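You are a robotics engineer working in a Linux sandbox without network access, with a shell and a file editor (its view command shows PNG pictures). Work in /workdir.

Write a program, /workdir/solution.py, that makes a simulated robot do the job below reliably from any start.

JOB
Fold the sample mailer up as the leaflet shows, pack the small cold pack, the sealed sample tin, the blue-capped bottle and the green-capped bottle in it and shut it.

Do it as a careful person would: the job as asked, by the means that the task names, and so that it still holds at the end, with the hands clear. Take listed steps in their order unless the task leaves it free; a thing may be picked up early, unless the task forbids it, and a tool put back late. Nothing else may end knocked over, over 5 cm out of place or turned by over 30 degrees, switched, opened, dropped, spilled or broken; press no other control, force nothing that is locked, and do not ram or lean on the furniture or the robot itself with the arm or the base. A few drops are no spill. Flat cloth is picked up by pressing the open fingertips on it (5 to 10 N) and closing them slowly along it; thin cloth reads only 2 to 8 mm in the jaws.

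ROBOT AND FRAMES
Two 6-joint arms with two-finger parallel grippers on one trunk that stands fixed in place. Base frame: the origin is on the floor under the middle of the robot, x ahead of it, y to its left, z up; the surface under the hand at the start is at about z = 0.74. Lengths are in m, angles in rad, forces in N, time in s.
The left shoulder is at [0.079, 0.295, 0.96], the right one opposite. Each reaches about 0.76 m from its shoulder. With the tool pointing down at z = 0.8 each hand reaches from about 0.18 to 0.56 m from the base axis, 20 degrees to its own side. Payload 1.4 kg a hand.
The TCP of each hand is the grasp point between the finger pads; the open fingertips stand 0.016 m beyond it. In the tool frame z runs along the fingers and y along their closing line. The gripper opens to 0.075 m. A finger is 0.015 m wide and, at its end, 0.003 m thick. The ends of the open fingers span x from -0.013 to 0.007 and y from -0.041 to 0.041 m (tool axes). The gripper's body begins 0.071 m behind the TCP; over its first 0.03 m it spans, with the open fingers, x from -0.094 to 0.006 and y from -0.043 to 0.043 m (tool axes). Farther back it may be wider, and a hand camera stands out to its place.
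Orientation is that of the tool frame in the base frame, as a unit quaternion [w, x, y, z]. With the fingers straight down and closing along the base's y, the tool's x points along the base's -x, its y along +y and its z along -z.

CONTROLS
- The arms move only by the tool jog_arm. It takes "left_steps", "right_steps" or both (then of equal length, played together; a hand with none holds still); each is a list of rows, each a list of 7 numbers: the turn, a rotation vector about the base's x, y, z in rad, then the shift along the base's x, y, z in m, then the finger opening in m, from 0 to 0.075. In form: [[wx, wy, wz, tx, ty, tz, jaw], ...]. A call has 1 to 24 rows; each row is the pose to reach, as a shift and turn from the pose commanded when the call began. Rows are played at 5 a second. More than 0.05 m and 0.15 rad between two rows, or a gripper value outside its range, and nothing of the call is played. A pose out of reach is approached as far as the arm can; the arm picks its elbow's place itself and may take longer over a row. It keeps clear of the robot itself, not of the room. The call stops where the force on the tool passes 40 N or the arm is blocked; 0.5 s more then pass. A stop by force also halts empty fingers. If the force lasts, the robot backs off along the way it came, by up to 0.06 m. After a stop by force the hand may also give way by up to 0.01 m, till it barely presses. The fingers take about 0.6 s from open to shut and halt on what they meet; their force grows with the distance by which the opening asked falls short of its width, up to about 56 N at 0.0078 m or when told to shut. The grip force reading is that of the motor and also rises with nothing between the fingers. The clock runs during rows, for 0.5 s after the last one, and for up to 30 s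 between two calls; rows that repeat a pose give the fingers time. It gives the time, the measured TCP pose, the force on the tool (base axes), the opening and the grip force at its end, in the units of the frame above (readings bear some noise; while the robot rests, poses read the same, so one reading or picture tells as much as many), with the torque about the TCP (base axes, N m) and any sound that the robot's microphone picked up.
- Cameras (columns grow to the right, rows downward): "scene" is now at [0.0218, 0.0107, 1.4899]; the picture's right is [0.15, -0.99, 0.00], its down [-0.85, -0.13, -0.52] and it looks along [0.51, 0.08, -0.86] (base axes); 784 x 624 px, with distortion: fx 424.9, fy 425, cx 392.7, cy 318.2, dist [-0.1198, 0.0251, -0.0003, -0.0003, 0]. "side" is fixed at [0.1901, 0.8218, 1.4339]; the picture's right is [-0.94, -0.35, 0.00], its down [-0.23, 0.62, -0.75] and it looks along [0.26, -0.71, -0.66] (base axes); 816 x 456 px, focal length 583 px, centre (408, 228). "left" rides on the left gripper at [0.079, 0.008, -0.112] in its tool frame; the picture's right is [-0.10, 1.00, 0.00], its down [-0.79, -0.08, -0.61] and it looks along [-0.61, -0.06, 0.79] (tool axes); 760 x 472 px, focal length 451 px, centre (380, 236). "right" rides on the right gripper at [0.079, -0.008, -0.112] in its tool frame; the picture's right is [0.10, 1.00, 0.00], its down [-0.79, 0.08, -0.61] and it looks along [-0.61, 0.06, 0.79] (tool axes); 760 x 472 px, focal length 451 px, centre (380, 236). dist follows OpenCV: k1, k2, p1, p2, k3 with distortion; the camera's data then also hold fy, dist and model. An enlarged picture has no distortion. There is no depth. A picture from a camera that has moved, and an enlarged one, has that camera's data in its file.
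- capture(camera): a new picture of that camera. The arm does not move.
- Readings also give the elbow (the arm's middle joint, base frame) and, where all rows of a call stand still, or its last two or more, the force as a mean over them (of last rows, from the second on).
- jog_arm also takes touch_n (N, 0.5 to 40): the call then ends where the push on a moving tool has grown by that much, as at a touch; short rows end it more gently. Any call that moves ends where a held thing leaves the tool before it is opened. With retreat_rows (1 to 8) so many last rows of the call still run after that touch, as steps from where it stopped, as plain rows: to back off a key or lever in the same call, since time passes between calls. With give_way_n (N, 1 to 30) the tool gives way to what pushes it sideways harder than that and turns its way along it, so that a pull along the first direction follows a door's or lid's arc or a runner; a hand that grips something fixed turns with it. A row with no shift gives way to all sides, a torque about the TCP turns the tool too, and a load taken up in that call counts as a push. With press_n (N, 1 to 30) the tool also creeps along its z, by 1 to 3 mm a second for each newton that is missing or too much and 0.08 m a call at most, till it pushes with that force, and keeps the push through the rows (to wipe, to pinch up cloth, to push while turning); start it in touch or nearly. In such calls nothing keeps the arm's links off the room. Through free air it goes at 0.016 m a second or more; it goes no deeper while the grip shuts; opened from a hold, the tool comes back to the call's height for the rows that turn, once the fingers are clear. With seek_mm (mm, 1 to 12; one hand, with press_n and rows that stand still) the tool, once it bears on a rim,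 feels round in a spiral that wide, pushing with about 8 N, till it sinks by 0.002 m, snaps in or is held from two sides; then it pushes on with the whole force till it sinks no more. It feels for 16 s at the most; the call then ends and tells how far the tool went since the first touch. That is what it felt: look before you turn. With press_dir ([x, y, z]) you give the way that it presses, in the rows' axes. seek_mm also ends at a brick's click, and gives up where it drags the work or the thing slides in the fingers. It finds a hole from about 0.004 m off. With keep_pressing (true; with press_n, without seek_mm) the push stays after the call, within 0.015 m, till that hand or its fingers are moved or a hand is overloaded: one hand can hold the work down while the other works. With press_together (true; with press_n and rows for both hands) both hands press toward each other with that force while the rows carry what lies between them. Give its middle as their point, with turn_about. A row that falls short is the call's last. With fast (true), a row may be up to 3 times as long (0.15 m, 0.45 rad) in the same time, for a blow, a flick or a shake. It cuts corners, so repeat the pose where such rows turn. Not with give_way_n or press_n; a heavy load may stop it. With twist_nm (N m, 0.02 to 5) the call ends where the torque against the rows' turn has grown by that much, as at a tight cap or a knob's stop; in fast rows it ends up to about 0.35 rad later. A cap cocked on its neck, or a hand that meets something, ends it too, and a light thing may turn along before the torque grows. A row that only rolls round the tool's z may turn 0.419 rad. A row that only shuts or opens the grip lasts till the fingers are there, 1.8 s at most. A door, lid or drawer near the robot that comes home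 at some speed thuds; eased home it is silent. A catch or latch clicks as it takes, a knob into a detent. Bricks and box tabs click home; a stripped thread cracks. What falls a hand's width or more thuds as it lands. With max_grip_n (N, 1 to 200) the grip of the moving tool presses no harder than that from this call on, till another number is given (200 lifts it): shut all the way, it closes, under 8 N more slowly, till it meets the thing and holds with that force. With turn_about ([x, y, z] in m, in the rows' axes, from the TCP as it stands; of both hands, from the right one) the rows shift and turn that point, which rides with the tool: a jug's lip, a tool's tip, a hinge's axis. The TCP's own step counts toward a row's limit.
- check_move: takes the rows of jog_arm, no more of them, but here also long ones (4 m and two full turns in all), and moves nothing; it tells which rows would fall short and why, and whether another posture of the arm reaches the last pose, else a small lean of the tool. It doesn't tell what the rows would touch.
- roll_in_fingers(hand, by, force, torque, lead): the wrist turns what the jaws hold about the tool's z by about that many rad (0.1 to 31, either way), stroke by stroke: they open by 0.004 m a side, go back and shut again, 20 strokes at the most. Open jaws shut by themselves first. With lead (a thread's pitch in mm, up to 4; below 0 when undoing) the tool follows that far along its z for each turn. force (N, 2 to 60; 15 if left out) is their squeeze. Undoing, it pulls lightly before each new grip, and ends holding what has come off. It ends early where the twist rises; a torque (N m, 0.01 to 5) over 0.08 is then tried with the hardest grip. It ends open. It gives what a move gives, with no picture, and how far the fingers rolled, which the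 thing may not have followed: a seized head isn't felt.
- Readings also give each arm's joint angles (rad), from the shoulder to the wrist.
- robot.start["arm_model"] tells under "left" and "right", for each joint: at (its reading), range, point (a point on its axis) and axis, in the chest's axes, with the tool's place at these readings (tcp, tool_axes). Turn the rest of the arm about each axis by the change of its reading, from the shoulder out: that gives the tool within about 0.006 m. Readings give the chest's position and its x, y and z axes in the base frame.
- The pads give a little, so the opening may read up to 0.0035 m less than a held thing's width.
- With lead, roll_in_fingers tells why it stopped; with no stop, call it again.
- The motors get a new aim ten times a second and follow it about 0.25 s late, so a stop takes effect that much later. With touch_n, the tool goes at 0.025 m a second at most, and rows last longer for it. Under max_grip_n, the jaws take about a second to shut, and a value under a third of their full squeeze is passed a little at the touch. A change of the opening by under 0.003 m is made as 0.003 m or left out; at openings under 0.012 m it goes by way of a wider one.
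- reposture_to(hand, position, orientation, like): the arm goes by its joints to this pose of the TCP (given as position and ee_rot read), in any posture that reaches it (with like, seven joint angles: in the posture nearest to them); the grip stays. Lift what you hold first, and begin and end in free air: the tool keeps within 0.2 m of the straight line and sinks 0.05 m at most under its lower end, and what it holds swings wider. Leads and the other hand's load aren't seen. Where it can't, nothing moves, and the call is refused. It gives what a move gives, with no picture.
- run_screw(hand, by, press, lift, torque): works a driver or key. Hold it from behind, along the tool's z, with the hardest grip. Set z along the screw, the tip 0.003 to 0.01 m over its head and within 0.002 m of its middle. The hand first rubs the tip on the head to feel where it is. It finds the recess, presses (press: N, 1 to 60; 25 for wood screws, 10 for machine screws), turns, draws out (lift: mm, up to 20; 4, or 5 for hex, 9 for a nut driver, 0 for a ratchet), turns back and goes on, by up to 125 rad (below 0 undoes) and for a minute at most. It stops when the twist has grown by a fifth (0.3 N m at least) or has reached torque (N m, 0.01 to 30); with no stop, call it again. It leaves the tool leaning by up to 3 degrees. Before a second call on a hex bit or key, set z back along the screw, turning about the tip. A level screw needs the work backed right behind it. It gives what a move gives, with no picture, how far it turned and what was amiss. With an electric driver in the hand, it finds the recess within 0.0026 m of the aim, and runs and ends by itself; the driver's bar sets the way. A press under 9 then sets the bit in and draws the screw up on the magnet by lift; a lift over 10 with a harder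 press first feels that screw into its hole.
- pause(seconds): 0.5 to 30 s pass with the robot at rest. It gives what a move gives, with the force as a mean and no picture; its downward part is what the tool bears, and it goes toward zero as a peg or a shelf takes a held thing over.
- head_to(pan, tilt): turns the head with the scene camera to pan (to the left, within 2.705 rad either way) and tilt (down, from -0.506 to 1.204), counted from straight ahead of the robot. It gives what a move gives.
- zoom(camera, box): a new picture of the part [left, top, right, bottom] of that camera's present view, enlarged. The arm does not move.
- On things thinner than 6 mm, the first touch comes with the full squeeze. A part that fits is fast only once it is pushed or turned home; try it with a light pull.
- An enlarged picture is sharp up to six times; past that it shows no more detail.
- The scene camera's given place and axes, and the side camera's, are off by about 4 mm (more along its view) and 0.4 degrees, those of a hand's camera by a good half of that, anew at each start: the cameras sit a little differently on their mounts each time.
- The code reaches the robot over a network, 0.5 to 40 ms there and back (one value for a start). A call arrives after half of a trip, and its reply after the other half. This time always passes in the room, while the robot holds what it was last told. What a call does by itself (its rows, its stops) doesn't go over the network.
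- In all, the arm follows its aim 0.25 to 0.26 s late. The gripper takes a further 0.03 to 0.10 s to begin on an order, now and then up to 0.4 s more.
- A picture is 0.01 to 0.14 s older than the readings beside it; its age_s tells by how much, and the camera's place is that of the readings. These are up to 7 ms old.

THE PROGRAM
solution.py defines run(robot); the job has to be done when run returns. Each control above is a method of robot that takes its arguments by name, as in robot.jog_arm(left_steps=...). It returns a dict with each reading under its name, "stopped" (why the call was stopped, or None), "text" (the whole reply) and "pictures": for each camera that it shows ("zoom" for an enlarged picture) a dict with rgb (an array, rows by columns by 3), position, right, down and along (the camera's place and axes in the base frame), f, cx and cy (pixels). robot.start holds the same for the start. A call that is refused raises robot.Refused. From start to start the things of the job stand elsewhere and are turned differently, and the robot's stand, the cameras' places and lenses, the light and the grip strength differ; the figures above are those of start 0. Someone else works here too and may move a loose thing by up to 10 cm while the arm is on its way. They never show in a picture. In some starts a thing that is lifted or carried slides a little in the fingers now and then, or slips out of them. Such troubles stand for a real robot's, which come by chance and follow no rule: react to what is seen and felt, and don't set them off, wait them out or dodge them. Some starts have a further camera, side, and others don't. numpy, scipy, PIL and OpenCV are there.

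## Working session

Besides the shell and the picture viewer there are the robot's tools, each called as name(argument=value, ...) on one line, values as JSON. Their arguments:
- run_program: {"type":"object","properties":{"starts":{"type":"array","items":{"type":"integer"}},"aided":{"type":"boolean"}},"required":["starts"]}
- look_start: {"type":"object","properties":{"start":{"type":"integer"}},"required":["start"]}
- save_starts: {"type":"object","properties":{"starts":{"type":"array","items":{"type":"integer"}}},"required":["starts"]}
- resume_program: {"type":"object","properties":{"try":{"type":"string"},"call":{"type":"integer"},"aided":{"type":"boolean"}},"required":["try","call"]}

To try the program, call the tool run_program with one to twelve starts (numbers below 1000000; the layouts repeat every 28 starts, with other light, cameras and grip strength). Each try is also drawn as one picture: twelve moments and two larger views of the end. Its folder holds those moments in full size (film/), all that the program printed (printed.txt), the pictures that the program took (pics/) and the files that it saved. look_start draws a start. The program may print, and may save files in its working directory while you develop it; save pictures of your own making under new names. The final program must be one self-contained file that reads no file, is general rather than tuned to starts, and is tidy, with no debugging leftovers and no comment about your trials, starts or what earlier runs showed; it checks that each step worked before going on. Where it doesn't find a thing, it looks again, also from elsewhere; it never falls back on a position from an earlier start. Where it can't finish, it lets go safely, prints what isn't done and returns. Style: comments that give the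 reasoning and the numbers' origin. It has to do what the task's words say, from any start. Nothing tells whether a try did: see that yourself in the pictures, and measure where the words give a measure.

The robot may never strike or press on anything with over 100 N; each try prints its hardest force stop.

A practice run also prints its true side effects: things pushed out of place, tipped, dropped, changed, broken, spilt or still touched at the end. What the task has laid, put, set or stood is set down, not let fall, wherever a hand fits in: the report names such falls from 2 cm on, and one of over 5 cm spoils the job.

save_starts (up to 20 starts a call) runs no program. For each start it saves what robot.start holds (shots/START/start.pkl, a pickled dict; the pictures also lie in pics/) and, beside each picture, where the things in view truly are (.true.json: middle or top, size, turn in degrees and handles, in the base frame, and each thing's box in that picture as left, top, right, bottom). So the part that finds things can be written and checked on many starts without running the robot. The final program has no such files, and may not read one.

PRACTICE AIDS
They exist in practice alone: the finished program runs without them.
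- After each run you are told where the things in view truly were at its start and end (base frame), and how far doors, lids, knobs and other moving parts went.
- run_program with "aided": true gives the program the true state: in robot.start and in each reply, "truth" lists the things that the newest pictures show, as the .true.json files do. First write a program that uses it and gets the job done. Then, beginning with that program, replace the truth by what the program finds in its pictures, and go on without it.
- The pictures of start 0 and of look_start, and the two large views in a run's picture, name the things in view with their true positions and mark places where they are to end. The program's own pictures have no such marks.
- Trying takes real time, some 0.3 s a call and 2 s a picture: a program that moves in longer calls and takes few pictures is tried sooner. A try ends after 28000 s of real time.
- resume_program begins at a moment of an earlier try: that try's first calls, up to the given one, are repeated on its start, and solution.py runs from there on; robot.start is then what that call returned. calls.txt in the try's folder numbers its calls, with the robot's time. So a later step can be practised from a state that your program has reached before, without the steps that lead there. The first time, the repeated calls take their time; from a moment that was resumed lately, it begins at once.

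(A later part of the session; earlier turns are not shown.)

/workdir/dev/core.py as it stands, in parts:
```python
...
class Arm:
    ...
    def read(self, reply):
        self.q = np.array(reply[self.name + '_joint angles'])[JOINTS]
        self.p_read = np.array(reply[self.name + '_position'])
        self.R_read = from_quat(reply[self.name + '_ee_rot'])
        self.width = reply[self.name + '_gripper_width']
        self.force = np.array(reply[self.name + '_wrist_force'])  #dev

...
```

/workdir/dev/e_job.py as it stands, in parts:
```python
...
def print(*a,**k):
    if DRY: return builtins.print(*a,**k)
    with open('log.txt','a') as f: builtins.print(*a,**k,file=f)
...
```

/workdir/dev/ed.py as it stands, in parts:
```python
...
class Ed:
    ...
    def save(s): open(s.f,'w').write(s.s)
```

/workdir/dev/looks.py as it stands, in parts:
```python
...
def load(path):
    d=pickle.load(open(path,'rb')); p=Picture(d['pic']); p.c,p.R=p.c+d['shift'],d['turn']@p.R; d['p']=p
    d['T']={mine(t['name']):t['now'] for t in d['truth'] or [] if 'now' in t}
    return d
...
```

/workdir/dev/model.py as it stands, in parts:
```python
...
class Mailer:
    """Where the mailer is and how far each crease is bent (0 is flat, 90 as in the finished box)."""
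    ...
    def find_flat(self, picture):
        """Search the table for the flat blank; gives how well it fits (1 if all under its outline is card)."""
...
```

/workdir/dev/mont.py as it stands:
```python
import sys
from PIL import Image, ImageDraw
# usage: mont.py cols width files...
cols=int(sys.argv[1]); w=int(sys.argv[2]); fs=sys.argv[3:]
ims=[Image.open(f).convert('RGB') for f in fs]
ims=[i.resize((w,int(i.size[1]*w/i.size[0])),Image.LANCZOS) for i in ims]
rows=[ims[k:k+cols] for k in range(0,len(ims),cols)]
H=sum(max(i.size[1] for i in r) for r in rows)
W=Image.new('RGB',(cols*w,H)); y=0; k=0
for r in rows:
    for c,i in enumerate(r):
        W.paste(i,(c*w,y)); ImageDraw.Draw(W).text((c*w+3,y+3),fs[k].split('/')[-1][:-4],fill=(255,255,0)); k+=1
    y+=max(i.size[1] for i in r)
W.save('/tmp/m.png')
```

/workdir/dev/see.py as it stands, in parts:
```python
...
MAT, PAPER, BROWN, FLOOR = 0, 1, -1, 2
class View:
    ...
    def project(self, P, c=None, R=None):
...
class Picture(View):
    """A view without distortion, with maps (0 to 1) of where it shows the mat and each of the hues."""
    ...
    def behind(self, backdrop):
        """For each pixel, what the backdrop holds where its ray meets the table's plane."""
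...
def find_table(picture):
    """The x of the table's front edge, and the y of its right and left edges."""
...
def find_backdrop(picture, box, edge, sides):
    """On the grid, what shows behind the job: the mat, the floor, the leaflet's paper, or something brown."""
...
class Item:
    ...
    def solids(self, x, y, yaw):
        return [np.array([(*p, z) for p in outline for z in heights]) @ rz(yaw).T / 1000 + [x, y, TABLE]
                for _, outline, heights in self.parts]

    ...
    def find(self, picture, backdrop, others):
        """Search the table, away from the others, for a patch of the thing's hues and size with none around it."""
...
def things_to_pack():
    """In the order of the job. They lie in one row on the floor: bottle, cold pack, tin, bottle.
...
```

```bash
cd /workdir; cat > dev/seq.sh <<'EOF'
#!/bin/bash
# seq.sh RUNDIR first last cols width [step]
cd /workdir
python3 - "$@" <<'PY' > /tmp/l.txt
import glob,sys
d,a,b=sys.argv[1],int(sys.argv[2]),int(sys.argv[3])
st=int(sys.argv[6]) if len(sys.argv)>6 else 1
n=lambda f:int(f.split('/')[-1].split('_')[0])
fs=sorted(glob.glob(f'runs/{d}/pics/*.png'),key=n)
print(' '.join([f for f in fs if a<=n(f)<=b][::st]))
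PY
wc -w < /tmp/l.txt; python3 dev/mont.py $4 $5 $(cat /tmp/l.txt)
EOF
chmod +x dev/seq.sh; dev/seq.sh 081_start24 250 900 5 350; tail -5 runs/081_start24/calls.txt
```

```text
21
592 1132.3 s jog_arm
593 1135.0 s jog_arm
594 1136.8 s jog_arm
595 1137.6 s reposture_to
596 1138.3 s jog_arm
```

View /tmp/m.png

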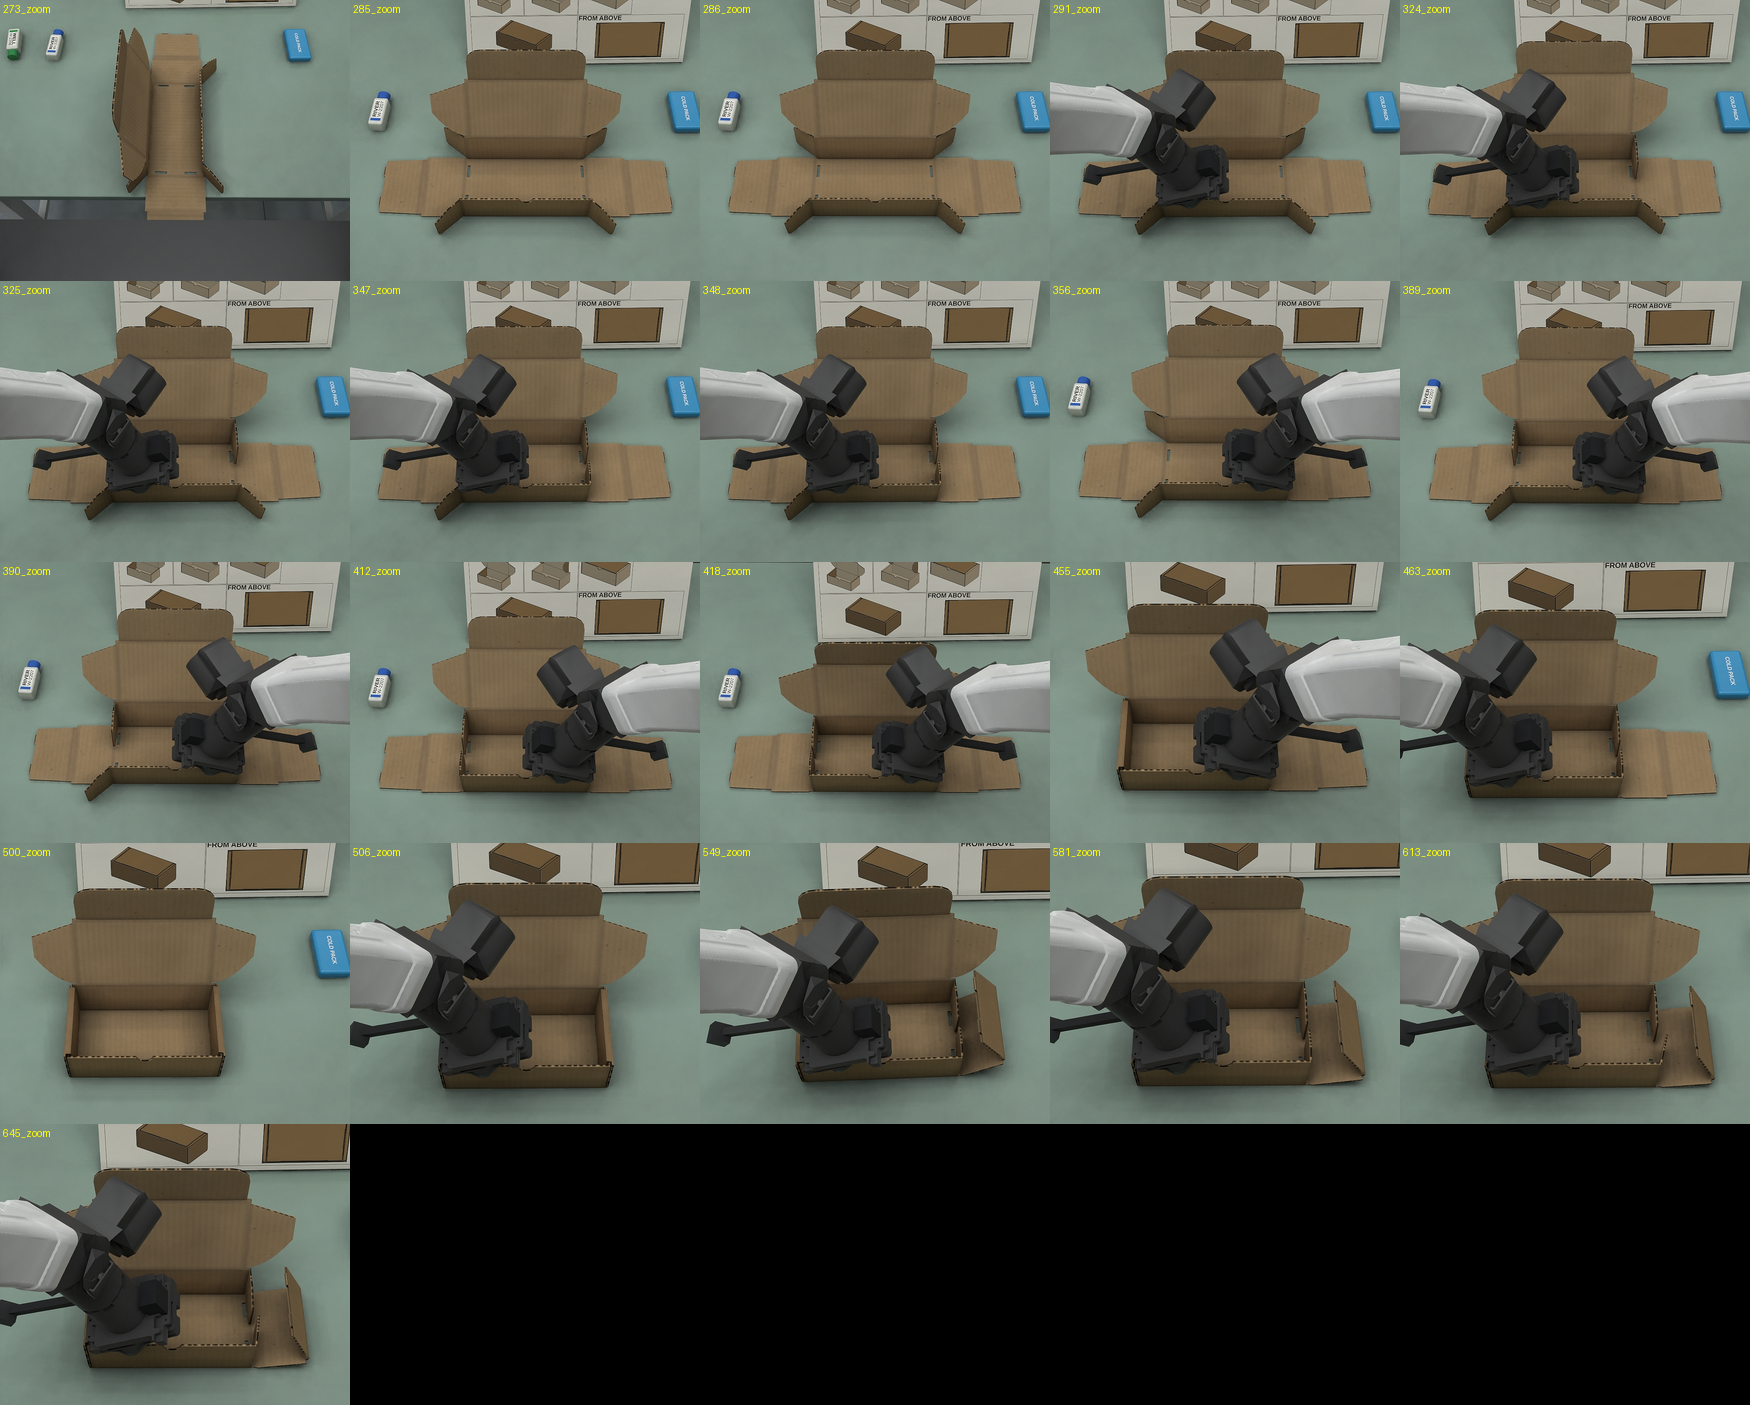

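```bash
cd /workdir; sed -n 425,485p runs/081_start24/calls.txt | awk '{printf "%s:%s:%s  ", $1,$2,substr($4,1,4)}'; echo; ls runs/081_start301/pics | grep png | tr '\n' ' ' | cut -c700-; dev/seq.sh 081_start301 530 900 6 300
```

```text
425:828.9:jog_  426:829.6:jog_  427:830.4:jog_  428:840.9:paus  429:843.1:jog_  430:845.4:jog_  431:847.2:jog_  432:848.5:jog_  433:849.5:jog_  434:850.4:jog_  435:851.4:jog_  436:852.3:jog_  437:853.3:jog_  438:854.5:jog_  439:855.3:jog_  440:856.6:jog_  441:862.0:jog_  442:864.7:jog_  443:866.5:jog_  444:867.2:repo  445:868.6:jog_  446:874.0:jog_  447:875.3:jog_  448:877.1:jog_  449:877.9:repo  450:877.9:zoom  451:882.3:jog_  452:883.3:jog_  453:885.0:jog_  454:886.4:jog_  455:886.4:zoom  456:889.4:jog_  457:891.8:jog_  458:892.7:jog_  459:893.7:jog_  460:895.0:jog_  461:897.2:jog_  462:900.8:jog_  463:901.5:jog_  464:902.2:jog_  465:903.0:jog_  466:903.7:jog_  467:904.5:jog_  468:905.2:jog_  469:906.0:jog_  470:906.7:jog_  471:917.3:paus  472:919.5:jog_  473:921.9:jog_  474:923.6:jog_  475:925.2:jog_  476:926.1:jog_  477:927.1:jog_  478:928.5:jog_  479:929.5:jog_  480:930.4:jog_  481:931.4:jog_  482:933.3:jog_  483:934.7:jog_  484:936.6:jog_  485:938.0:jog_  
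375_zoom.png 409_zoom.png 415_zoom.png 447_zoom.png 448_zoom.png 449_zoom.png 453_zoom.png 456_right.png 482_zoom.png 483_zoom.png 484_zoom.png 485_zoom.png 486_zoom.png 489_right.png 511_zoom.png 512_zoom.png 513_zoom.png 514_zoom.png 515_zoom.png 518_left.png 541_zoom.png 542_zoom.png 543_zoom.png 544_zoom.png 545_zoom.png 549_left.png 573_zoom.png 574_zoom.png 579_zoom.png 589_zoom.png 613_zoom.png 619_zoom.png 639_zoom.png 642_zoom.png 643_zoom.png 673_zoom.png 674_zoom.png 680_zoom.png 681_zoom.png 688_zoom.png 689_zoom.png 695_zoom.png 696_zoom.png 703_zoom.png 704_zoom.png 
25
```

View /tmp/m.png

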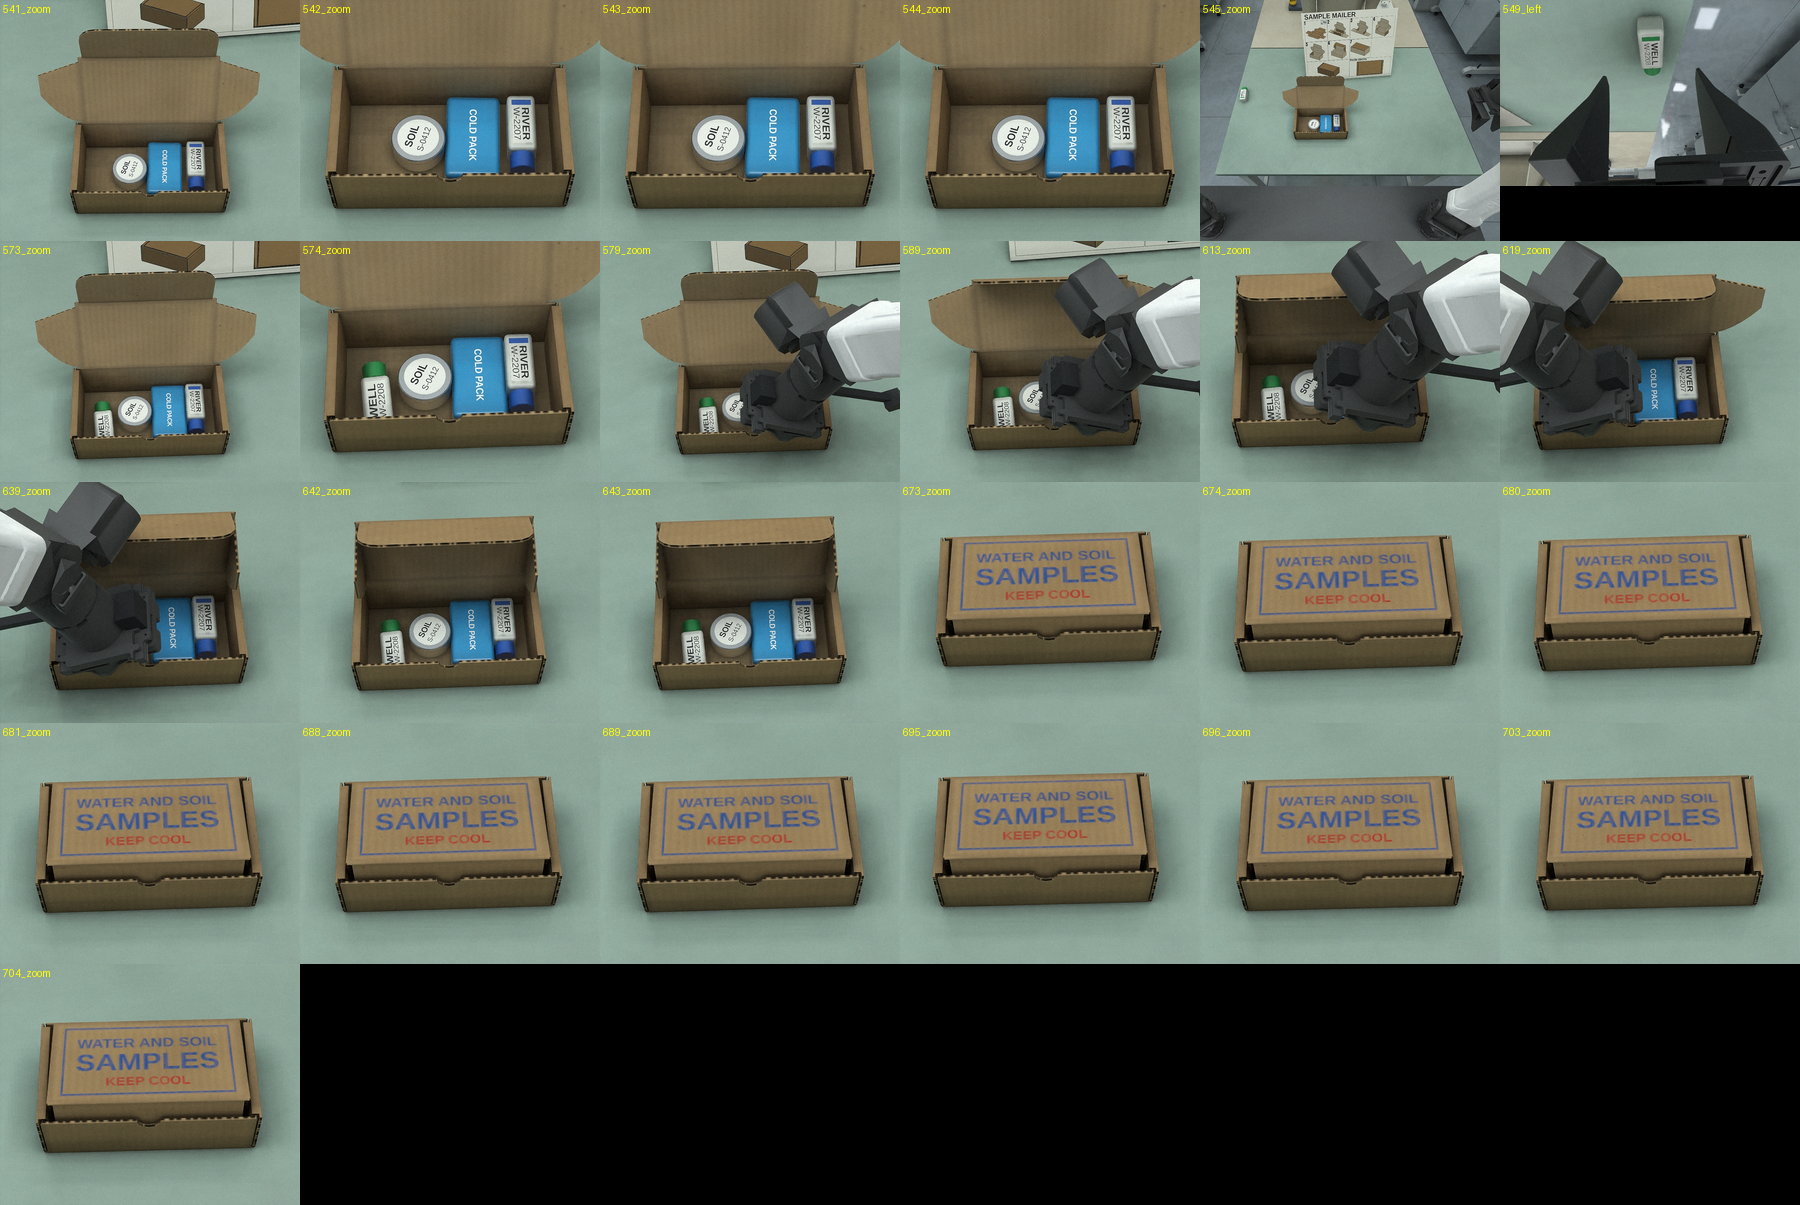

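```bash
cd /workdir; cat dev/model.py; cat dev/dbg.py dev/e_job.py; cat dev/ed.py dev/lg.sh
```

```text
# -------------------------------------------------------------------------------------------------------- the mailer

def mirrored(half):
    return half + [(x, -y) for x, y in half[::-1] if y]


def cutting_pattern():
    """For each panel: its parent, a point of its crease, the direction away from that, and its outline.

    The figures (mm, on the flat blank) are measured on enlarged pictures of the blank.
    """
    panels = {
        'base': (None, None, None, mirrored([(-54, 103.3), (54, 103.3)])),
        'front wall': ('base', (-54, 0), (-1, 0), mirrored(
            [(-108.3, 0), (-109.8, 5.6), (-113.8, 9.6), (-119.3, 11.2), (-119.3, 100.2), (-54, 100.2)])),
        'back wall': ('base', (54, 0), (1, 0), mirrored([(54, 100.2), (118.6, 100.2)])),
        'lid': ('back wall', (118.6, 0), (1, 0), mirrored([(118.6, 91.6), (223, 91.6)])),
        'flap': ('lid', (223, 0), (1, 0), mirrored(
            [(223, 87.7), (262, 87.7), (270, 86.2), (277.6, 81.4), (282.4, 74.2), (284, 65.8)]))}
    for side, s in SIDE.items():
        for part, parent, outline in (
                ('front ear', 'front wall', [(-57.5, 100.2), (-117.1, 100.2), (-116, 124.8), (-101.6, 150),
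                                             (-60.5, 150)]),
                ('back ear', 'back wall', [(57.5, 100.2), (117.1, 100.2), (116, 124.8), (101.6, 150), (60.5, 150)]),
                ('outer wall', 'base', [(-55.6, 103.3), (-55.6, 168.2), (55.6, 168.2), (55.6, 103.3)]),
                ('wall top', side + ' outer wall', [(-52, 168.2), (-52, 175.1), (52, 175.1), (52, 168.2)]),
                ('inner wall', side + ' wall top', [(-51.6, 175.1), (-47.8, 238), (47.8, 238), (51.6, 175.1)]),
                ('wing', 'lid', [(121.3, 91.6), (124.3, 103), (128.3, 112), (134.2, 120.8), (142.2, 129.8),
                                 (153, 139), (166.6, 148.3), (198.3, 148.3), (218.8, 91.6)])):
            panels[f'{side} {part}'] = parent, (0, s * outline[0][1]), (0, s), [(x, s * y) for x, y in outline]
    return panels


def rim(outline):
    """Pairs of points, a short way apart, every 4 mm along the edges of both faces of a panel."""
    corners = np.array(outline, float)
    return np.array([(*(a + (t + dt) * unit(b - a)), z) for a, b in zip(corners, np.roll(corners, -1, 0))
                     for t in np.arange(2, np.linalg.norm(b - a), 4) for z in (0, 3) for dt in (0, 0.1)])


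PANELS = cutting_pattern()
BLANK = [panel[3] for panel in PANELS.values()]
SLABS = {name: np.array([(*p, z) for p in panel[3] for z in (0, 3)]) for name, panel in PANELS.items()}
RIMS = {name: rim(panel[3]) for name, panel in PANELS.items()}
# The blue frame that is printed on the lid's outside, and lines 3.5 mm inside and outside of it.
FRAMES = [rim(rectangle(129 - d, 215.7 + d, 80.3 + d))[::4] for d in (-3.5, 0, 3.5)]


def panel_frames(angles):
    """For each panel (R, t): a point p of the flat blank lies at R p + t in the mailer's frame."""
    frames = {'base': (np.eye(3), np.zeros(3))}
    for name, (parent, point, away, _) in PANELS.items():
        if parent:
            R, t = frames[parent]
            pivot = np.array([*point, 1.5])
            Q = R @ rot(np.radians(angles[name]) * np.array([away[1], -away[0], 0.0]))
            frames[name] = Q, R @ pivot + t - Q @ pivot
    return frames


class Mailer:
    """Where the mailer is and how far each crease is bent (0 is flat, 90 as in the finished box)."""

    def __init__(self):
        self.origin, self.yaw = np.array([0.0, 0.0, TABLE]), 0.0
        self.angles = dict.fromkeys(list(PANELS)[1:], 0.0)
        self.loose = []     # the panels that any touch may bend; each look measures them anew

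    @property
    def R(self):
        return rz(self.yaw)

    def at(self, *point):
        """A point of the mailer's frame, in the base frame."""
        return self.origin + self.R @ point / 1000

    def local(self, p):
        return self.R.T @ (p - self.origin) * 1000

    def on(self, panel, point, **angles):
        """Where a point of the flat blank is, now or at other angles, and how its panel is turned."""
        R, t = panel_frames({**self.angles, **angles})[panel]
        return self.at(*(R @ point + t)), self.R @ R

    def lies_at(self, origin, yaw, within, degrees):
        return np.linalg.norm(self.origin - origin) < within and abs(self.yaw - yaw) < degrees

    def solids(self, shapes=SLABS):
        turn = self.R.T / 1000
        return [self.origin + (shapes[name] @ R.T + t) @ turn for name, (R, t) in panel_frames(self.angles).items()]

    def find_flat(self, picture):
        """Search the table for the flat blank; gives how well it fits (1 if all under its outline is card)."""
        card = picture.from_above(picture.maps['card'] - picture.maps['mat'], TABLE + BOARD)
        best = -1
        # The yaws lie around 90 degrees, which the blank is turned to first. Beyond x = 0.65 no hand could work.
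        for yaw in range(-90, 270, 6):
            score = mean_under(card, stencil(BLANK, yaw, 241)) * (GRID[..., 0] < 0.65)
            if score.max() > best:
                best, self.origin, self.yaw = score.max(), np.r_[GRID.reshape(-1, 2)[score.argmax()], TABLE], yaw
        return best

    def fit(self, picture, evidence, panels):
        """Move the model, and bend these panels, till its outline is the card's; gives the share of it that fits."""
        start = np.array([*self.origin[:2] * 1000, self.yaw, *(self.angles[p] for p in panels)])

        def put(v, shapes):
            self.origin, self.yaw = np.array([v[0] / 1000, v[1] / 1000, TABLE]), v[2]
            self.angles.update(zip(panels, v[3:]))
            return self.solids(shapes)

        def overlap(v):
            # A degree away from the expected angle costs 10 pixels.
            return picture.cover(evidence, put(v, SLABS))[0] - 10 * np.abs(v - start)[3:].sum()

        # Coarsely, by the area that overlaps: first the place, then each panel over its range, then all together.
        v = climb(overlap, start, [16, 16, 6] + [0] * len(panels), 2)[1]
        for axis, panel in zip(np.eye(len(v))[3:], panels):
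            # From one place a panel has the same outline at two angles; only ears and lid are ever bent backward.
            least = -70 if panel.endswith('ear') else -32 if panel == 'lid' else -6
            options = [v + d * axis for d in range(-140, 141, 10) if least < v @ axis + d < 125]
            v = max(options, key=overlap, default=v)
        v = climb(overlap, v, [8, 8, 3] + [8] * len(panels), 2)[1]

        # Finely, by robust least squares on the edges, which are sought ever nearer (r pixels) to the outline.
        prior = np.r_[0.001, 0.001, 0.001, [0.01] * len(panels)]
        for r in (30, 30, 20, 20, 12, 12, 8, 5):
            mask = cv2.morphologyEx(picture.cover(evidence, put(v, SLABS))[1], cv2.MORPH_CLOSE, np.ones((7, 7)))
            ends = picture.project(np.concatenate(put(v, RIMS))).reshape(-1, 2, 2)
            uv, n = ends[:, 0], unit((ends[:, 1] - ends[:, 0]) @ [[0, 1], [-1, 0]] + 1e-9)
            inside = picture.sample(mask.astype(np.float32), along(uv, n, [-1.5, 1.5]))
            n *= np.sign(inside[:, :1] - inside[:, 1:])
            outermost = np.abs(inside[:, 0] - inside[:, 1]) > 0.9
            # Along each normal the edge is where the evidence summed from inside has one clear peak.
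            s = np.arange(-r, r + 1.0)
            sums = picture.sample(evidence, along(uv, n, s)).cumsum(1)
            peak = sums > sums.max(1, keepdims=True) - 0.6
            ok = outermost & (sums.max(1) > np.maximum(sums[:, 0], sums[:, -1]) + 1.5) & (peak.sum(1) < 7)
            y = ((peak * (s + 0.5)).sum(1) / peak.sum(1))[ok]
            J = np.stack([((picture.project(np.concatenate(put(v + d, RIMS))[::2]) - uv) * n).sum(1)[ok] / 0.01
                          for d in 0.01 * np.eye(len(v))], 1)
            w = np.ones(len(y))
            for _ in range(6):
                H = J.T @ (J * w[:, None]) + np.diag(prior)
                x = np.linalg.solve(H, J.T @ (w * y) + prior * (start - v))
                w = 1 / (1 + ((y - J @ x) / (r / 3)) ** 2) ** 2
            v = v + x * min(1, 15 / np.abs(x).max(initial=1e-9))
        # An angle that the outline hardly shows stays as expected.
        put(np.where(np.sqrt(np.diag(np.linalg.inv(H))) < 2.5, v, start), SLABS)
        shown = outermost & (picture.sample(np.abs(evidence), along(uv, n, [-4, 4])).min(1) > 0.5)
        return (np.abs(y) < 3)[shown[ok]].sum() / max(shown.sum(), 1)

    def printed_angle(self, picture):
        """The lid's angle by the blue frame that is printed on it, or None if that is not seen."""
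        def contrast(lid):
            R, t = panel_frames({**self.angles, 'lid': lid})['lid']
            lines = [picture.project(self.origin + (P @ R.T + t) @ self.R.T / 1000) for P in FRAMES]
            inner, line, outer = (picture.sample(picture.blue, uv[None]).mean() for uv in lines)
            return line - max(inner, outer)
        lid = max(range(35, 97), key=contrast)
        print('  frame', lid, round(float(contrast(lid)), 2), round(float(contrast(91)), 2))  #dev
        # The print is bluer than the card by 0.8; a quarter of that is well above the pictures' grain.
        return lid if contrast(lid) > 0.2 else None


def along(uv, normals, offsets):
    """For each pixel, the points at these offsets along its normal."""
    return uv[:, None] + np.asarray(offsets)[:, None] * normals[:, None]

import pickle, os, glob
np.set_printoptions(precision=4, suppress=True, linewidth=200)
def save_state(obj, name):
    _reg()
    rig = getattr(obj, 'rig', obj); robot = rig.robot; rig.robot = None; rep = rig.reply; rig.reply = None
    pickle.dump(obj, open(f'state_{name}.pkl', 'wb')); rig.robot = robot; rig.reply = rep
    print('CHECKPOINT', name, 'time', rep['time'])
def load_state(robot, path):
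    _reg()
    obj = pickle.load(open(path, 'rb')); rig = getattr(obj, 'rig', obj); rig.robot = robot; rig.reply = robot.start
    return obj
def zoom_at(robot, cam, view, P, half):
    u, v = view.project(P); H, W = view.rgb.shape[:2]; a = half; b = half * H / W
    u = np.clip(u, a, W - a); v = np.clip(v, b, H - b)
    return robot.zoom(camera=cam, box=[int(u - a), int(v - b), int(u + a), int(v + b)])
def short(n): return ''.join(w[0] for w in n[14:].split()).upper() if n[14:] not in ('lid',) else 'lid'
def tr(r):
    t = r.get('truth', []); m = [x for x in t if x['name'] == 'sample mailer']
    return (f"{m[0]['centre']} y{m[0]['yaw'] + 90} t{m[0]['tilt']} " if m else '') + ' '.join(f"{short(x['name'])}={x['now']:.0f}" for x in sorted(t, key=lambda x: x['name']) if 'now' in x and abs(x['now']) > 0.6)
import sys, types
def _reg():
    m = types.ModuleType('devmod'); m.__dict__.update(globals()); sys.modules['devmod'] = m
    for v in list(globals().values()):
        if isinstance(v, type) and v.__module__ in ('<run_path>', 'devmod'): v.__module__ = 'devmod'

PEEK=True
DRY=os.getcwd()=='/tmp/dry'
def mine(n): return n[14:].replace('lid wing','wing').replace('tuck ','')
class Spy:
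    """keeps the newest truth"""
    def __init__(s,r): s.r=r; s.last=r.start; s.n=0
    def __getattr__(s,k):
        v=getattr(s.r,k)
        if k in('start','Refused') or not callable(v): return v
        def f(**a):
            s.last=v(**a); s.n+=1; return s.last
        return f
def _peek(self,p=None,half=130,cam='side',update=False,tag=''):
    if not PEEK: return
    rig=self.rig; v=getattr(rig,'sidev',None)
    if v is None or cam=='scene': cam,v,half='scene',self.head,half*0.65
    r=zoom_at(rig.robot,cam,v,self.box.at(0,0,30) if p is None else p,half)
    print('   truth',tag,tr(r))
Job.peek=_peek
_look=Job.look
def look(self,*panels,**k):
    box=self.box; panels=list(dict.fromkeys(box.loose+list(panels))); before=(box.origin.copy(),box.yaw,dict(box.angles))
    if DRY and self.edge is not None:
        self.nlook=getattr(self,'nlook',0)+1
        if hasattr(self,'planned'): box.origin,box.yaw=self.planned; box.origin=np.r_[box.origin[:2],TABLE]; del self.planned
        self.share=1
        for p in panels: box.angles[p]+=10*(0<=box.angles[p]<20 and p in('flap','front wall'))
        return None
    pic=_look(self,*panels,**k); r=self.rig.robot.last
    T={mine(t['name']):t['now'] for t in r.get('truth',[]) if 'now' in t}; m=[t for t in r.get('truth',[]) if t['name']=='sample mailer']
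    err=f"err {((box.origin[:2]-m[0]['centre'][:2])*1000).round().astype(int)} {(box.yaw-m[0]['yaw']-90+180)%360-180:.1f}" if m else ''
    print(f"LOOK t{self.rig.reply['time']:.0f}",box.origin[:2].round(3),round(box.yaw,1),f'q{self.share:.2f}',err,' '.join(f"{short('sample mailer '+p)}={box.angles[p]:.0f}/{T.get(p,float('nan')):.0f}" for p in panels),'|',' '.join(f"{short('sample mailer '+p)}={v:.0f}" for p,v in sorted(T.items()) if p not in panels and abs(v-box.angles[p])>3))
    self.nlook=getattr(self,'nlook',0)+1
    pickle.dump(dict(pic=r['pictures']['zoom'],shift=self.head_shift,turn=self.head_turn,backdrop=self.backdrop.astype(np.int8),before=before,after=(box.origin,box.yaw,dict(box.angles)),panels=panels,truth=r.get('truth'),q=[a.q for a in self.rig.arms]),open(f'look_{self.nlook:02d}.pkl','wb'))
    return pic
Job.look=look
def tip(a): return box.local(a.pose()[0]).round(1)
def begin(robot,path=None):
    global rig,L,R,job,box
    robot=Spy(robot)
    if path: job=load_state(robot,path)
    else:
        job=Job(robot)
        job.rig.sidev=View(robot.start['pictures']['side']) if 'side' in robot.start['pictures'] else None
    rig=job.rig; L,R=rig.arms; box=job.box
def stages(first=None,last=None):
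    S=dict(zip('survey cal_left cal_right make_room turn_blank keep_room lift_edges back_wall front_wall square_up rb_ear rf_ear lb_ear lf_ear side_walls pack0 pack1 pack2 pack3 flap left_wing right_wing shut'.split(),(f for _,f in job.steps()),strict=True)); names=list(S)
    for n in names[names.index(first) if first else 0:names.index(last)+1 if last else None]:
        print('==',n); S[n](); save_state(job,n)
import builtins, traceback
def print(*a,**k):
    if DRY: return builtins.print(*a,**k)
    with open('log.txt','a') as f: builtins.print(*a,**k,file=f)
def guard(f):
    def run(robot):
        try: f(robot); msg='DONE'
        except Failed as e: msg=f'FAILED {e}'
        except Exception: msg=traceback.format_exc()[-600:]
        print(msg); builtins.print(msg)
    return run
import re
class Ed:
    def __init__(s,f): s.f='/workdir/dev/'+f; s.s=open(s.f).read()
    def rep(s,a,b,n=1):
        assert s.s.count(a)>=1 and (n is None or s.s.count(a)==n),(a,s.s.count(a))
        s.s=s.s.replace(a,b); return s
    def func(s,name,new,top=False):
        m=re.search(r'^def %s\(.*?(?=\n\n\S|\Z)'%name if top else r'^    def %s\(.*?(?=\n    def |\n    @|\n    # ---|\n\n\S|\Z)'%name,s.s,re.S|re.M); assert m,name
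        s.s=s.s[:m.start()]+new.strip('\n')+'\n'+s.s[m.end():] if new else s.s[:m.start()]+s.s[m.end()+1:]
        return s
    def save(s): open(s.f,'w').write(s.s)
#!/bin/bash
# lg.sh run start from [to]
f=/workdir/runs/$1_start$2/log.txt; [ -f $f ] || f=$(ls /workdir/runs/$1_start$2/*/log.txt)
sed -n "/== $3/,/== ${4:-zzz}/p" $f | grep -v "^sight\|CHECKP" | sed 's/np.float64//g; s/-capped bottle//; s/array//g; s/\([0-9]\.[0-9][0-9][0-9]\)[0-9]*/\1/g; s/\([0-9][0-9]\)\.[0-9]\+/\1/g' | tr -s ' ' | cut -c1-${W:-200}
```

```bash
cd /workdir; sed -n 92,128p runs/081_start305/calls.txt | awk '{printf "%s:%s:%s  ", $1,$2,substr($4,1,4)}'; echo; ls runs/081_start305/film; python3 - <<'EOF'
from PIL import Image
a=Image.open('/workdir/runs/081_start305/pics/151_zoom.png').convert('RGB'); print(a.size)
W,H=a.size
c=a.crop((int(W*.78),int(H*.55),int(W*.95),int(H*.72))).resize((600,480),Image.LANCZOS)
import glob
f=sorted(glob.glob('/workdir/runs/081_start305/film/*.png'))[-3:]
ims=[Image.open(x).convert('RGB') for x in f]
ims=[i.resize((int(i.size[0]*480/i.size[1]),480)) for i in ims[:2]]
M=Image.new('RGB',(600+sum(i.size[0] for i in ims),480)); M.paste(c,(0,0)); x=600
for i in ims: M.paste(i,(x,0)); x+=i.size[0]
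M.save('/tmp/m.png')
EOF
grep -l "held thing left" runs/07[5-9]*/log.txt | wc -l; grep -h -B3 -A6 "held thing left" runs/07[5-9]*/log.txt | grep -v "^sight" | cut -c1-220 | grep -i "reply\|picked\|==" | sort | uniq -c | sort -rn | head -20
```

```text
92:131.2:jog_  93:132.2:paus  94:132.2:capt  95:133.5:jog_  96:135.0:jog_  97:135.9:jog_  98:136.9:jog_  99:137.8:jog_  100:143.6:jog_  101:144.5:jog_  102:146.9:jog_  103:147.8:jog_  104:149.4:jog_  105:151.5:jog_  106:152.7:jog_  107:154.4:jog_  108:154.4:zoom  109:154.6:zoom  110:159.1:jog_  111:160.2:paus  112:160.2:capt  113:161.2:jog_  114:162.8:jog_  115:163.7:jog_  116:167.7:jog_  117:168.6:jog_  118:170.5:jog_  119:172.1:jog_  120:172.9:repo  121:174.2:jog_  122:177.4:jog_  123:179.1:jog_  124:179.9:repo  125:179.9:zoom  126:180.1:zoom  127:182.8:jog_  128:183.5:jog_  
00_0s.png
01_11s.png
02_28s.png
03_39s.png
04_59s.png
05_73s.png
06_91s.png
07_103s.png
08_124s.png
09_144s.png
10_169s.png
11_184s.png
(784, 630)
26
     35   reply: stopped in row 2 (right hand): the held thing left the tool; the commanded pose is now the measured one
     20   reply: heard: click, click
      8   reply: stopped in row 2 (left hand): the held thing left the tool; the commanded pose is now the measured one
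      4 == side_walls
      3 == pack0
      2   reply: stopped in row 1 (right hand): the held thing left the tool; the commanded pose is now the measured one
      2   reply: stopped in row 1 (left hand): the held thing left the tool; the commanded pose is now the measured one
      1   reply: stopped in row 7 (right hand): the held thing left the tool; the commanded pose is now the measured one
      1   picked 0.0486 [ 0.9909 -1.0935  0.571 ]
```

View /tmp/m.png

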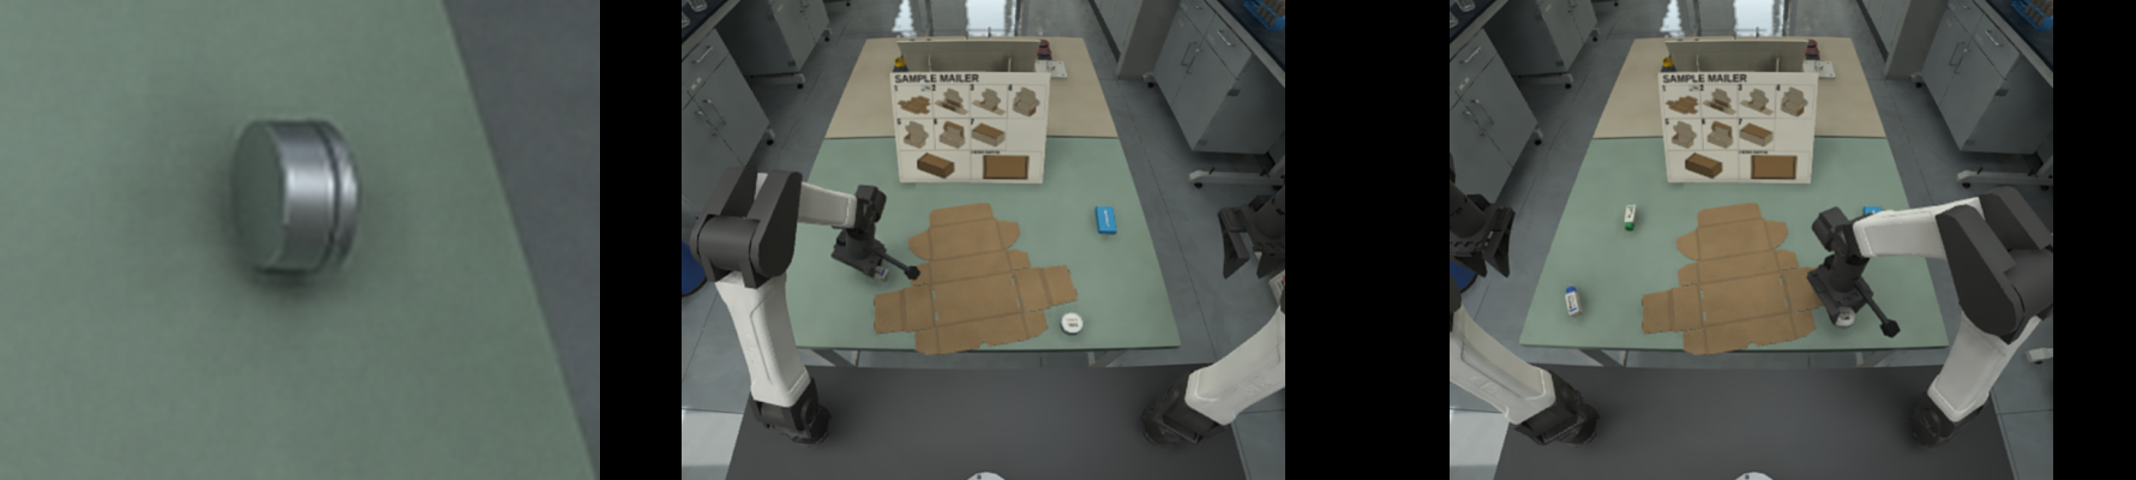

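```bash
cd /workdir; cat > /tmp/boxmove.py <<'EOF'
import glob,json,numpy as np,sys
from PIL import Image
n=lambda f:int(f.split('/')[-1].split('_')[0])
for d in sorted(glob.glob('runs/08[01]_start*')):
    fs=sorted(glob.glob(d+'/pics/*.json'),key=n)
    out=[];last=None
    for f in fs:
        if n(f)<380: continue
        j=json.load(open(f))
        if not f.endswith('zoom.json'):
            c=np.array(j['position']); a=np.array(j['along'])
            out.append('%s(%.2f,%.2f;%d)'%(f.split('_')[-1][0].upper(),*(c+a*(0.75-c[2])/a[2])[:2],np.degrees(np.arccos(-a[2]))-38)); continue
        fo=j.get('f') or j.get('fx')
        if fo<1900: continue
        W,H=Image.open(f[:-4]+'png').size
        r=np.array(j['right'])*(W/2-j['cx'])/fo+np.array(j['down'])*(H/2-j['cy'])/fo+np.array(j['along'])
        c=np.array(j['position']); p=(c+r*(0.806-c[2])/r[2])[:2]*1000
        if last is None or np.abs(p-last).max()>1: 
            out.append('%d,%d'%tuple(p) if last is None else '[%+d,%+d]'%tuple(p-last))
        last=p
    print(d[5:].replace('_start',':'),' '.join(out))
    calls=[l.split() for l in open(d+'/calls.txt')]
    print('     repost',[c[0]+'@'+c[1] for c in calls if c[3]=='reposture_to'])
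EOF
python3 /tmp/boxmove.py | cut -c1-230 | grep -v "repost" ; python3 /tmp/boxmove.py | grep -A1 "080:14\|080:23\|081:25\|081:26" | grep repost
```

```text
080:14 420,1 R(0.66,-0.40;19) [+2,+0] R(0.43,-0.41;18) [+1,+1] L(0.70,0.42;21) [+1,+0] L(0.69,0.30;21) [+0,+1] [-18,+0] [-2,+0]
080:15 431,-1 R(0.72,-0.33;24) [+6,+0] R(0.44,-0.42;16) [+18,+4] L(0.45,0.47;21) [+1,+0] L(0.56,0.45;20) L(0.73,0.49;37) [+11,+1] L(0.72,0.30;22) [+1,+0] [-60,-6] [-4,+0]
080:16 435,1 R(0.92,-0.19;40) R(0.72,-0.38;25) [+3,+1] R(0.77,-0.27;25) [+0,-1] L(0.74,0.32;25) [+2,+0] L(0.52,0.51;24) [-15,-1] [-2,-2]
080:17 430,-6 R(0.42,-0.40;17) R(0.67,-0.24;18) L(0.45,0.37;23) L(0.56,0.50;20) [+21,-1] [-37,+1] [+0,-1]
080:18 430,-1 R(0.74,-0.22;28) R(0.67,-0.31;20) L(0.69,0.45;20) L(0.44,0.47;20) [-19,-1] [-2,-1]
080:19 431,-2 R(0.67,-0.30;20) R(0.54,-0.23;19) [+2,+0] R(0.65,-0.42;20) L(0.34,0.32;4) L(0.43,0.46;19) [-1,-1] L(0.58,0.47;20) [-17,+0] [+2,+0]
080:20 432,-5 R(0.81,-0.33;35) [-1,+0] R(0.69,-0.26;19) R(0.67,-0.37;19) L(0.54,0.49;21) L(0.80,0.45;36) L(0.72,0.29;21) [-18,-1] [+2,+1]
080:21 431,-2 R(0.55,-0.32;22) R(0.46,-0.42;22) L(0.69,0.26;21) L(0.70,0.37;21) [-16,+1] [+2,+0]
080:22 427,-3 R(0.69,-0.39;21) R(0.66,-0.47;20) L(0.66,0.26;19) L(0.69,0.36;20) [-18,-1] [-3,-1]
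080:23 424,-5 R(0.67,-0.30;21) [+1,+0] R(0.41,-0.41;13) [+11,-4] L(0.41,0.53;18) L(0.50,0.48;18) [+16,+0] [-35,+0] [-4,+0]
081:24 
081:25 435,-4 R(0.70,-0.33;24) R(0.43,-0.43;15) [+10,+0] L(0.43,0.47;19) L(0.68,0.34;20) [-16,+0] [+2,+0]
081:26 433,-1 R(0.66,-0.29;18) [+1,+0] R(0.67,-0.39;18) L(0.75,0.39;25) [+0,-2] L(0.58,0.51;25) [-18,+0] [-1,+0]
081:27 434,-4 R(0.66,-0.27;21) R(0.67,-0.38;21) L(0.36,0.48;21) L(0.46,0.49;21) [-17,-1] [-4,+0]
081:300 433,-5 R(0.82,-0.34;36) [-1,+0] R(0.70,-0.27;19) [+1,-1] R(0.67,-0.37;19) [+0,+1] L(0.54,0.49;21) [+0,-1] L(0.81,0.44;36) L(0.72,0.29;21) [-1,+2] [-14,+1] [-2,+1]
081:301 426,-1 R(0.54,-0.33;22) R(0.46,-0.42;22) L(0.68,0.27;20) L(0.70,0.37;20) [-5,+0] [-16,+0] [+4,+0] [+0,+1] [+3,+4] [+1,+0]
081:302 426,0 R(0.68,-0.39;21) R(0.68,-0.47;20) L(0.68,0.26;19) [+0,-1] L(0.71,0.36;19) [-15,+0] [-5,+0]
081:303 423,-9 R(0.68,-0.30;21) R(0.44,-0.41;20) L(0.42,0.45;18) L(0.55,0.47;18) [-19,+0] [+0,+1]
081:304 429,-4 R(0.68,-0.28;22) [+4,+0] R(0.50,-0.48;22) [+3,+0] L(0.72,0.24;24) L(0.71,0.38;25) [-15,+2] [-8,-2]
081:305 
081:306 435,0 R(0.66,-0.29;18) [+4,+1] R(0.65,-0.40;18) [+2,-1] L(0.72,0.47;25) [+1,-1] L(0.58,0.51;25) [-17,-1] [+2,+1]
081:307 435,-2 R(0.67,-0.26;21) [-1,-1] R(0.66,-0.27;21) [+4,+2] R(0.67,-0.38;21) [+0,-2] L(0.36,0.47;21) [+1,+0] L(0.47,0.49;21) [+1,+0] [-17,-1] [-2,+0]
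     repost ['146@230.8', '151@241.4', '453@864.9', '459@873.0', '665@1238.5', '666@1239.2']
     repost ['172@273.6', '177@285.3', '196@321.7', '201@333.5', '240@418.5', '245@429.9', '527@1017.3', '533@1025.3', '746@1387.5', '747@1388.3']
     repost ['414@799.7', '418@807.4']
     repost ['392@765.1', '396@772.8', '642@1204.5', '643@1205.2']
```

```bash
cd /workdir; cat > dev/ol.py <<'EOF'
"""offline helpers: load saved pictures with the current sources"""
import json,glob,numpy as np
from PIL import Image
src=''.join(open(f'/workdir/dev/{n}.py').read() for n in 'core see model blank job'.split())
exec(compile(src,'src','exec'))
def raw(f):
    j=json.load(open(f[:-4]+'.json')); j['rgb']=np.array(Image.open(f).convert('RGB'))
    j.setdefault('f',j.get('fx')); return j
def pic(f): return Picture(raw(f))
def pics(d): return sorted(glob.glob(f'/workdir/runs/{d}/pics/*.png'),key=lambda f:int(f.split('/')[-1].split('_')[0]))
def backdrop_of(d):
    fs=[f for f in pics(d) if f.endswith('zoom.png')]
    p=pic(fs[0]); box=Mailer(); box.find_flat(p); e,s=find_table(p)
    return find_backdrop(p,box,e,s),e,s
def outline(im,p,solids,col=(255,0,0)):
    for c in solids:
        cv2.polylines(im,[cv2.convexHull(np.round(p.project(c)).astype(np.int32))],True,col,1)
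    return im
EOF
cat > /tmp/t.py <<'EOF'
exec(open('/workdir/dev/ol.py').read())
ims=[]
for d,f in (('081_start301','549_left'),('080_start21',None)):
    B,e,s=backdrop_of(d); print(e,s)
    f=[x for x in pics(d) if x.endswith('left.png')][-1]
    p=pic(f); it=things_to_pack()[3]
    ok=it.find(p,B,[np.zeros(3)]); print(ok,it.centre,it.yaw,p.c)
    im=p.rgb.copy(); im[p.behind(B)!=MAT]//=2
    ims.append(outline(im,p,it.solids(*it.centre[:2],it.yaw)))
Image.fromarray(np.hstack(ims)).save('/tmp/m.png')
EOF
python3 /tmp/t.py; for s in 14 23; do echo $s; awk '{printf "%s:%s:%s ", $1,$2,substr($4,1,1)} END{print ""}' runs/080_start$s/calls.txt > /tmp/c$s.txt; done; sed -n 136,146p runs/080_start14/calls.txt | awk '{printf "%s:%s:%s ", $1,$2,substr($4,1,1)}'; echo;  sed -n 438,453p runs/080_start14/calls.txt | awk '{printf "%s:%s:%s ", $1,$2,substr($4,1,1)}'; echo; for r in 160,172 184,196 226,240 512,527; do sed -n ${r}p runs/080_start23/calls.txt | awk '{printf "%s:%s:%s ", $1,$2,substr($4,1,1)}'; echo; done
```

```text
0.23500000000000007 (np.float64(-0.6050000000000008), np.float64(0.392499999999978))
  score green-capped bottle 0.59
  fill green-capped bottle 0.58
True [0.61425  0.363625 0.74    ] 4.5 [0.4462 0.3461 0.904 ]
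0.22750000000000006 (np.float64(-0.592500000000001), np.float64(0.4049999999999777))
  score green-capped bottle 0.53
  fill green-capped bottle 0.74
True [0.60575 0.36    0.74   ] 5.25 [0.4515 0.3373 0.9023]
14
23
136:208.9:j 137:208.9:z 138:209.2:z 139:210.6:z 140:215.0:j 141:217.0:j 142:221.6:j 143:222.9:j 144:228.2:j 145:230.0:j 146:230.8:r 
438:841.3:j 439:842.7:j 440:843.6:j 441:844.5:j 442:845.4:j 443:846.8:j 444:848.2:j 445:849.7:j 446:851.9:j 447:852.6:j 448:854.5:j 449:857.0:j 450:858.5:j 451:861.9:j 452:864.2:j 453:864.9:r 
160:250.6:j 161:253.4:j 162:253.4:z 163:253.7:z 164:258.3:j 165:259.2:j 166:261.1:j 167:263.4:j 168:264.7:j 169:270.2:j 170:271.2:j 171:272.9:j 172:273.6:r 
184:300.9:j 185:300.9:z 186:301.2:z 187:305.8:j 188:306.7:j 189:307.6:j 190:309.5:j 191:311.9:j 192:313.2:j 193:318.5:j 194:319.2:j 195:320.9:j 196:321.7:r 
226:388.2:j 227:390.1:j 228:392.5:j 229:393.6:j 230:395.1:j 231:398.3:j 232:398.3:z 233:398.5:z 234:403.8:j 235:405.9:j 236:407.2:j 237:413.7:j 238:415.9:j 239:417.8:j 240:418.5:r 
512:993.9:j 513:995.2:j 514:996.2:j 515:997.1:j 516:998.0:j 517:999.1:j 518:1000.0:j 519:1001.6:j 520:1004.3:j 521:1005.0:j 522:1006.9:j 523:1009.4:j 524:1010.9:j 525:1014.2:j 526:1016.6:j 527:1017.3:r 
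```

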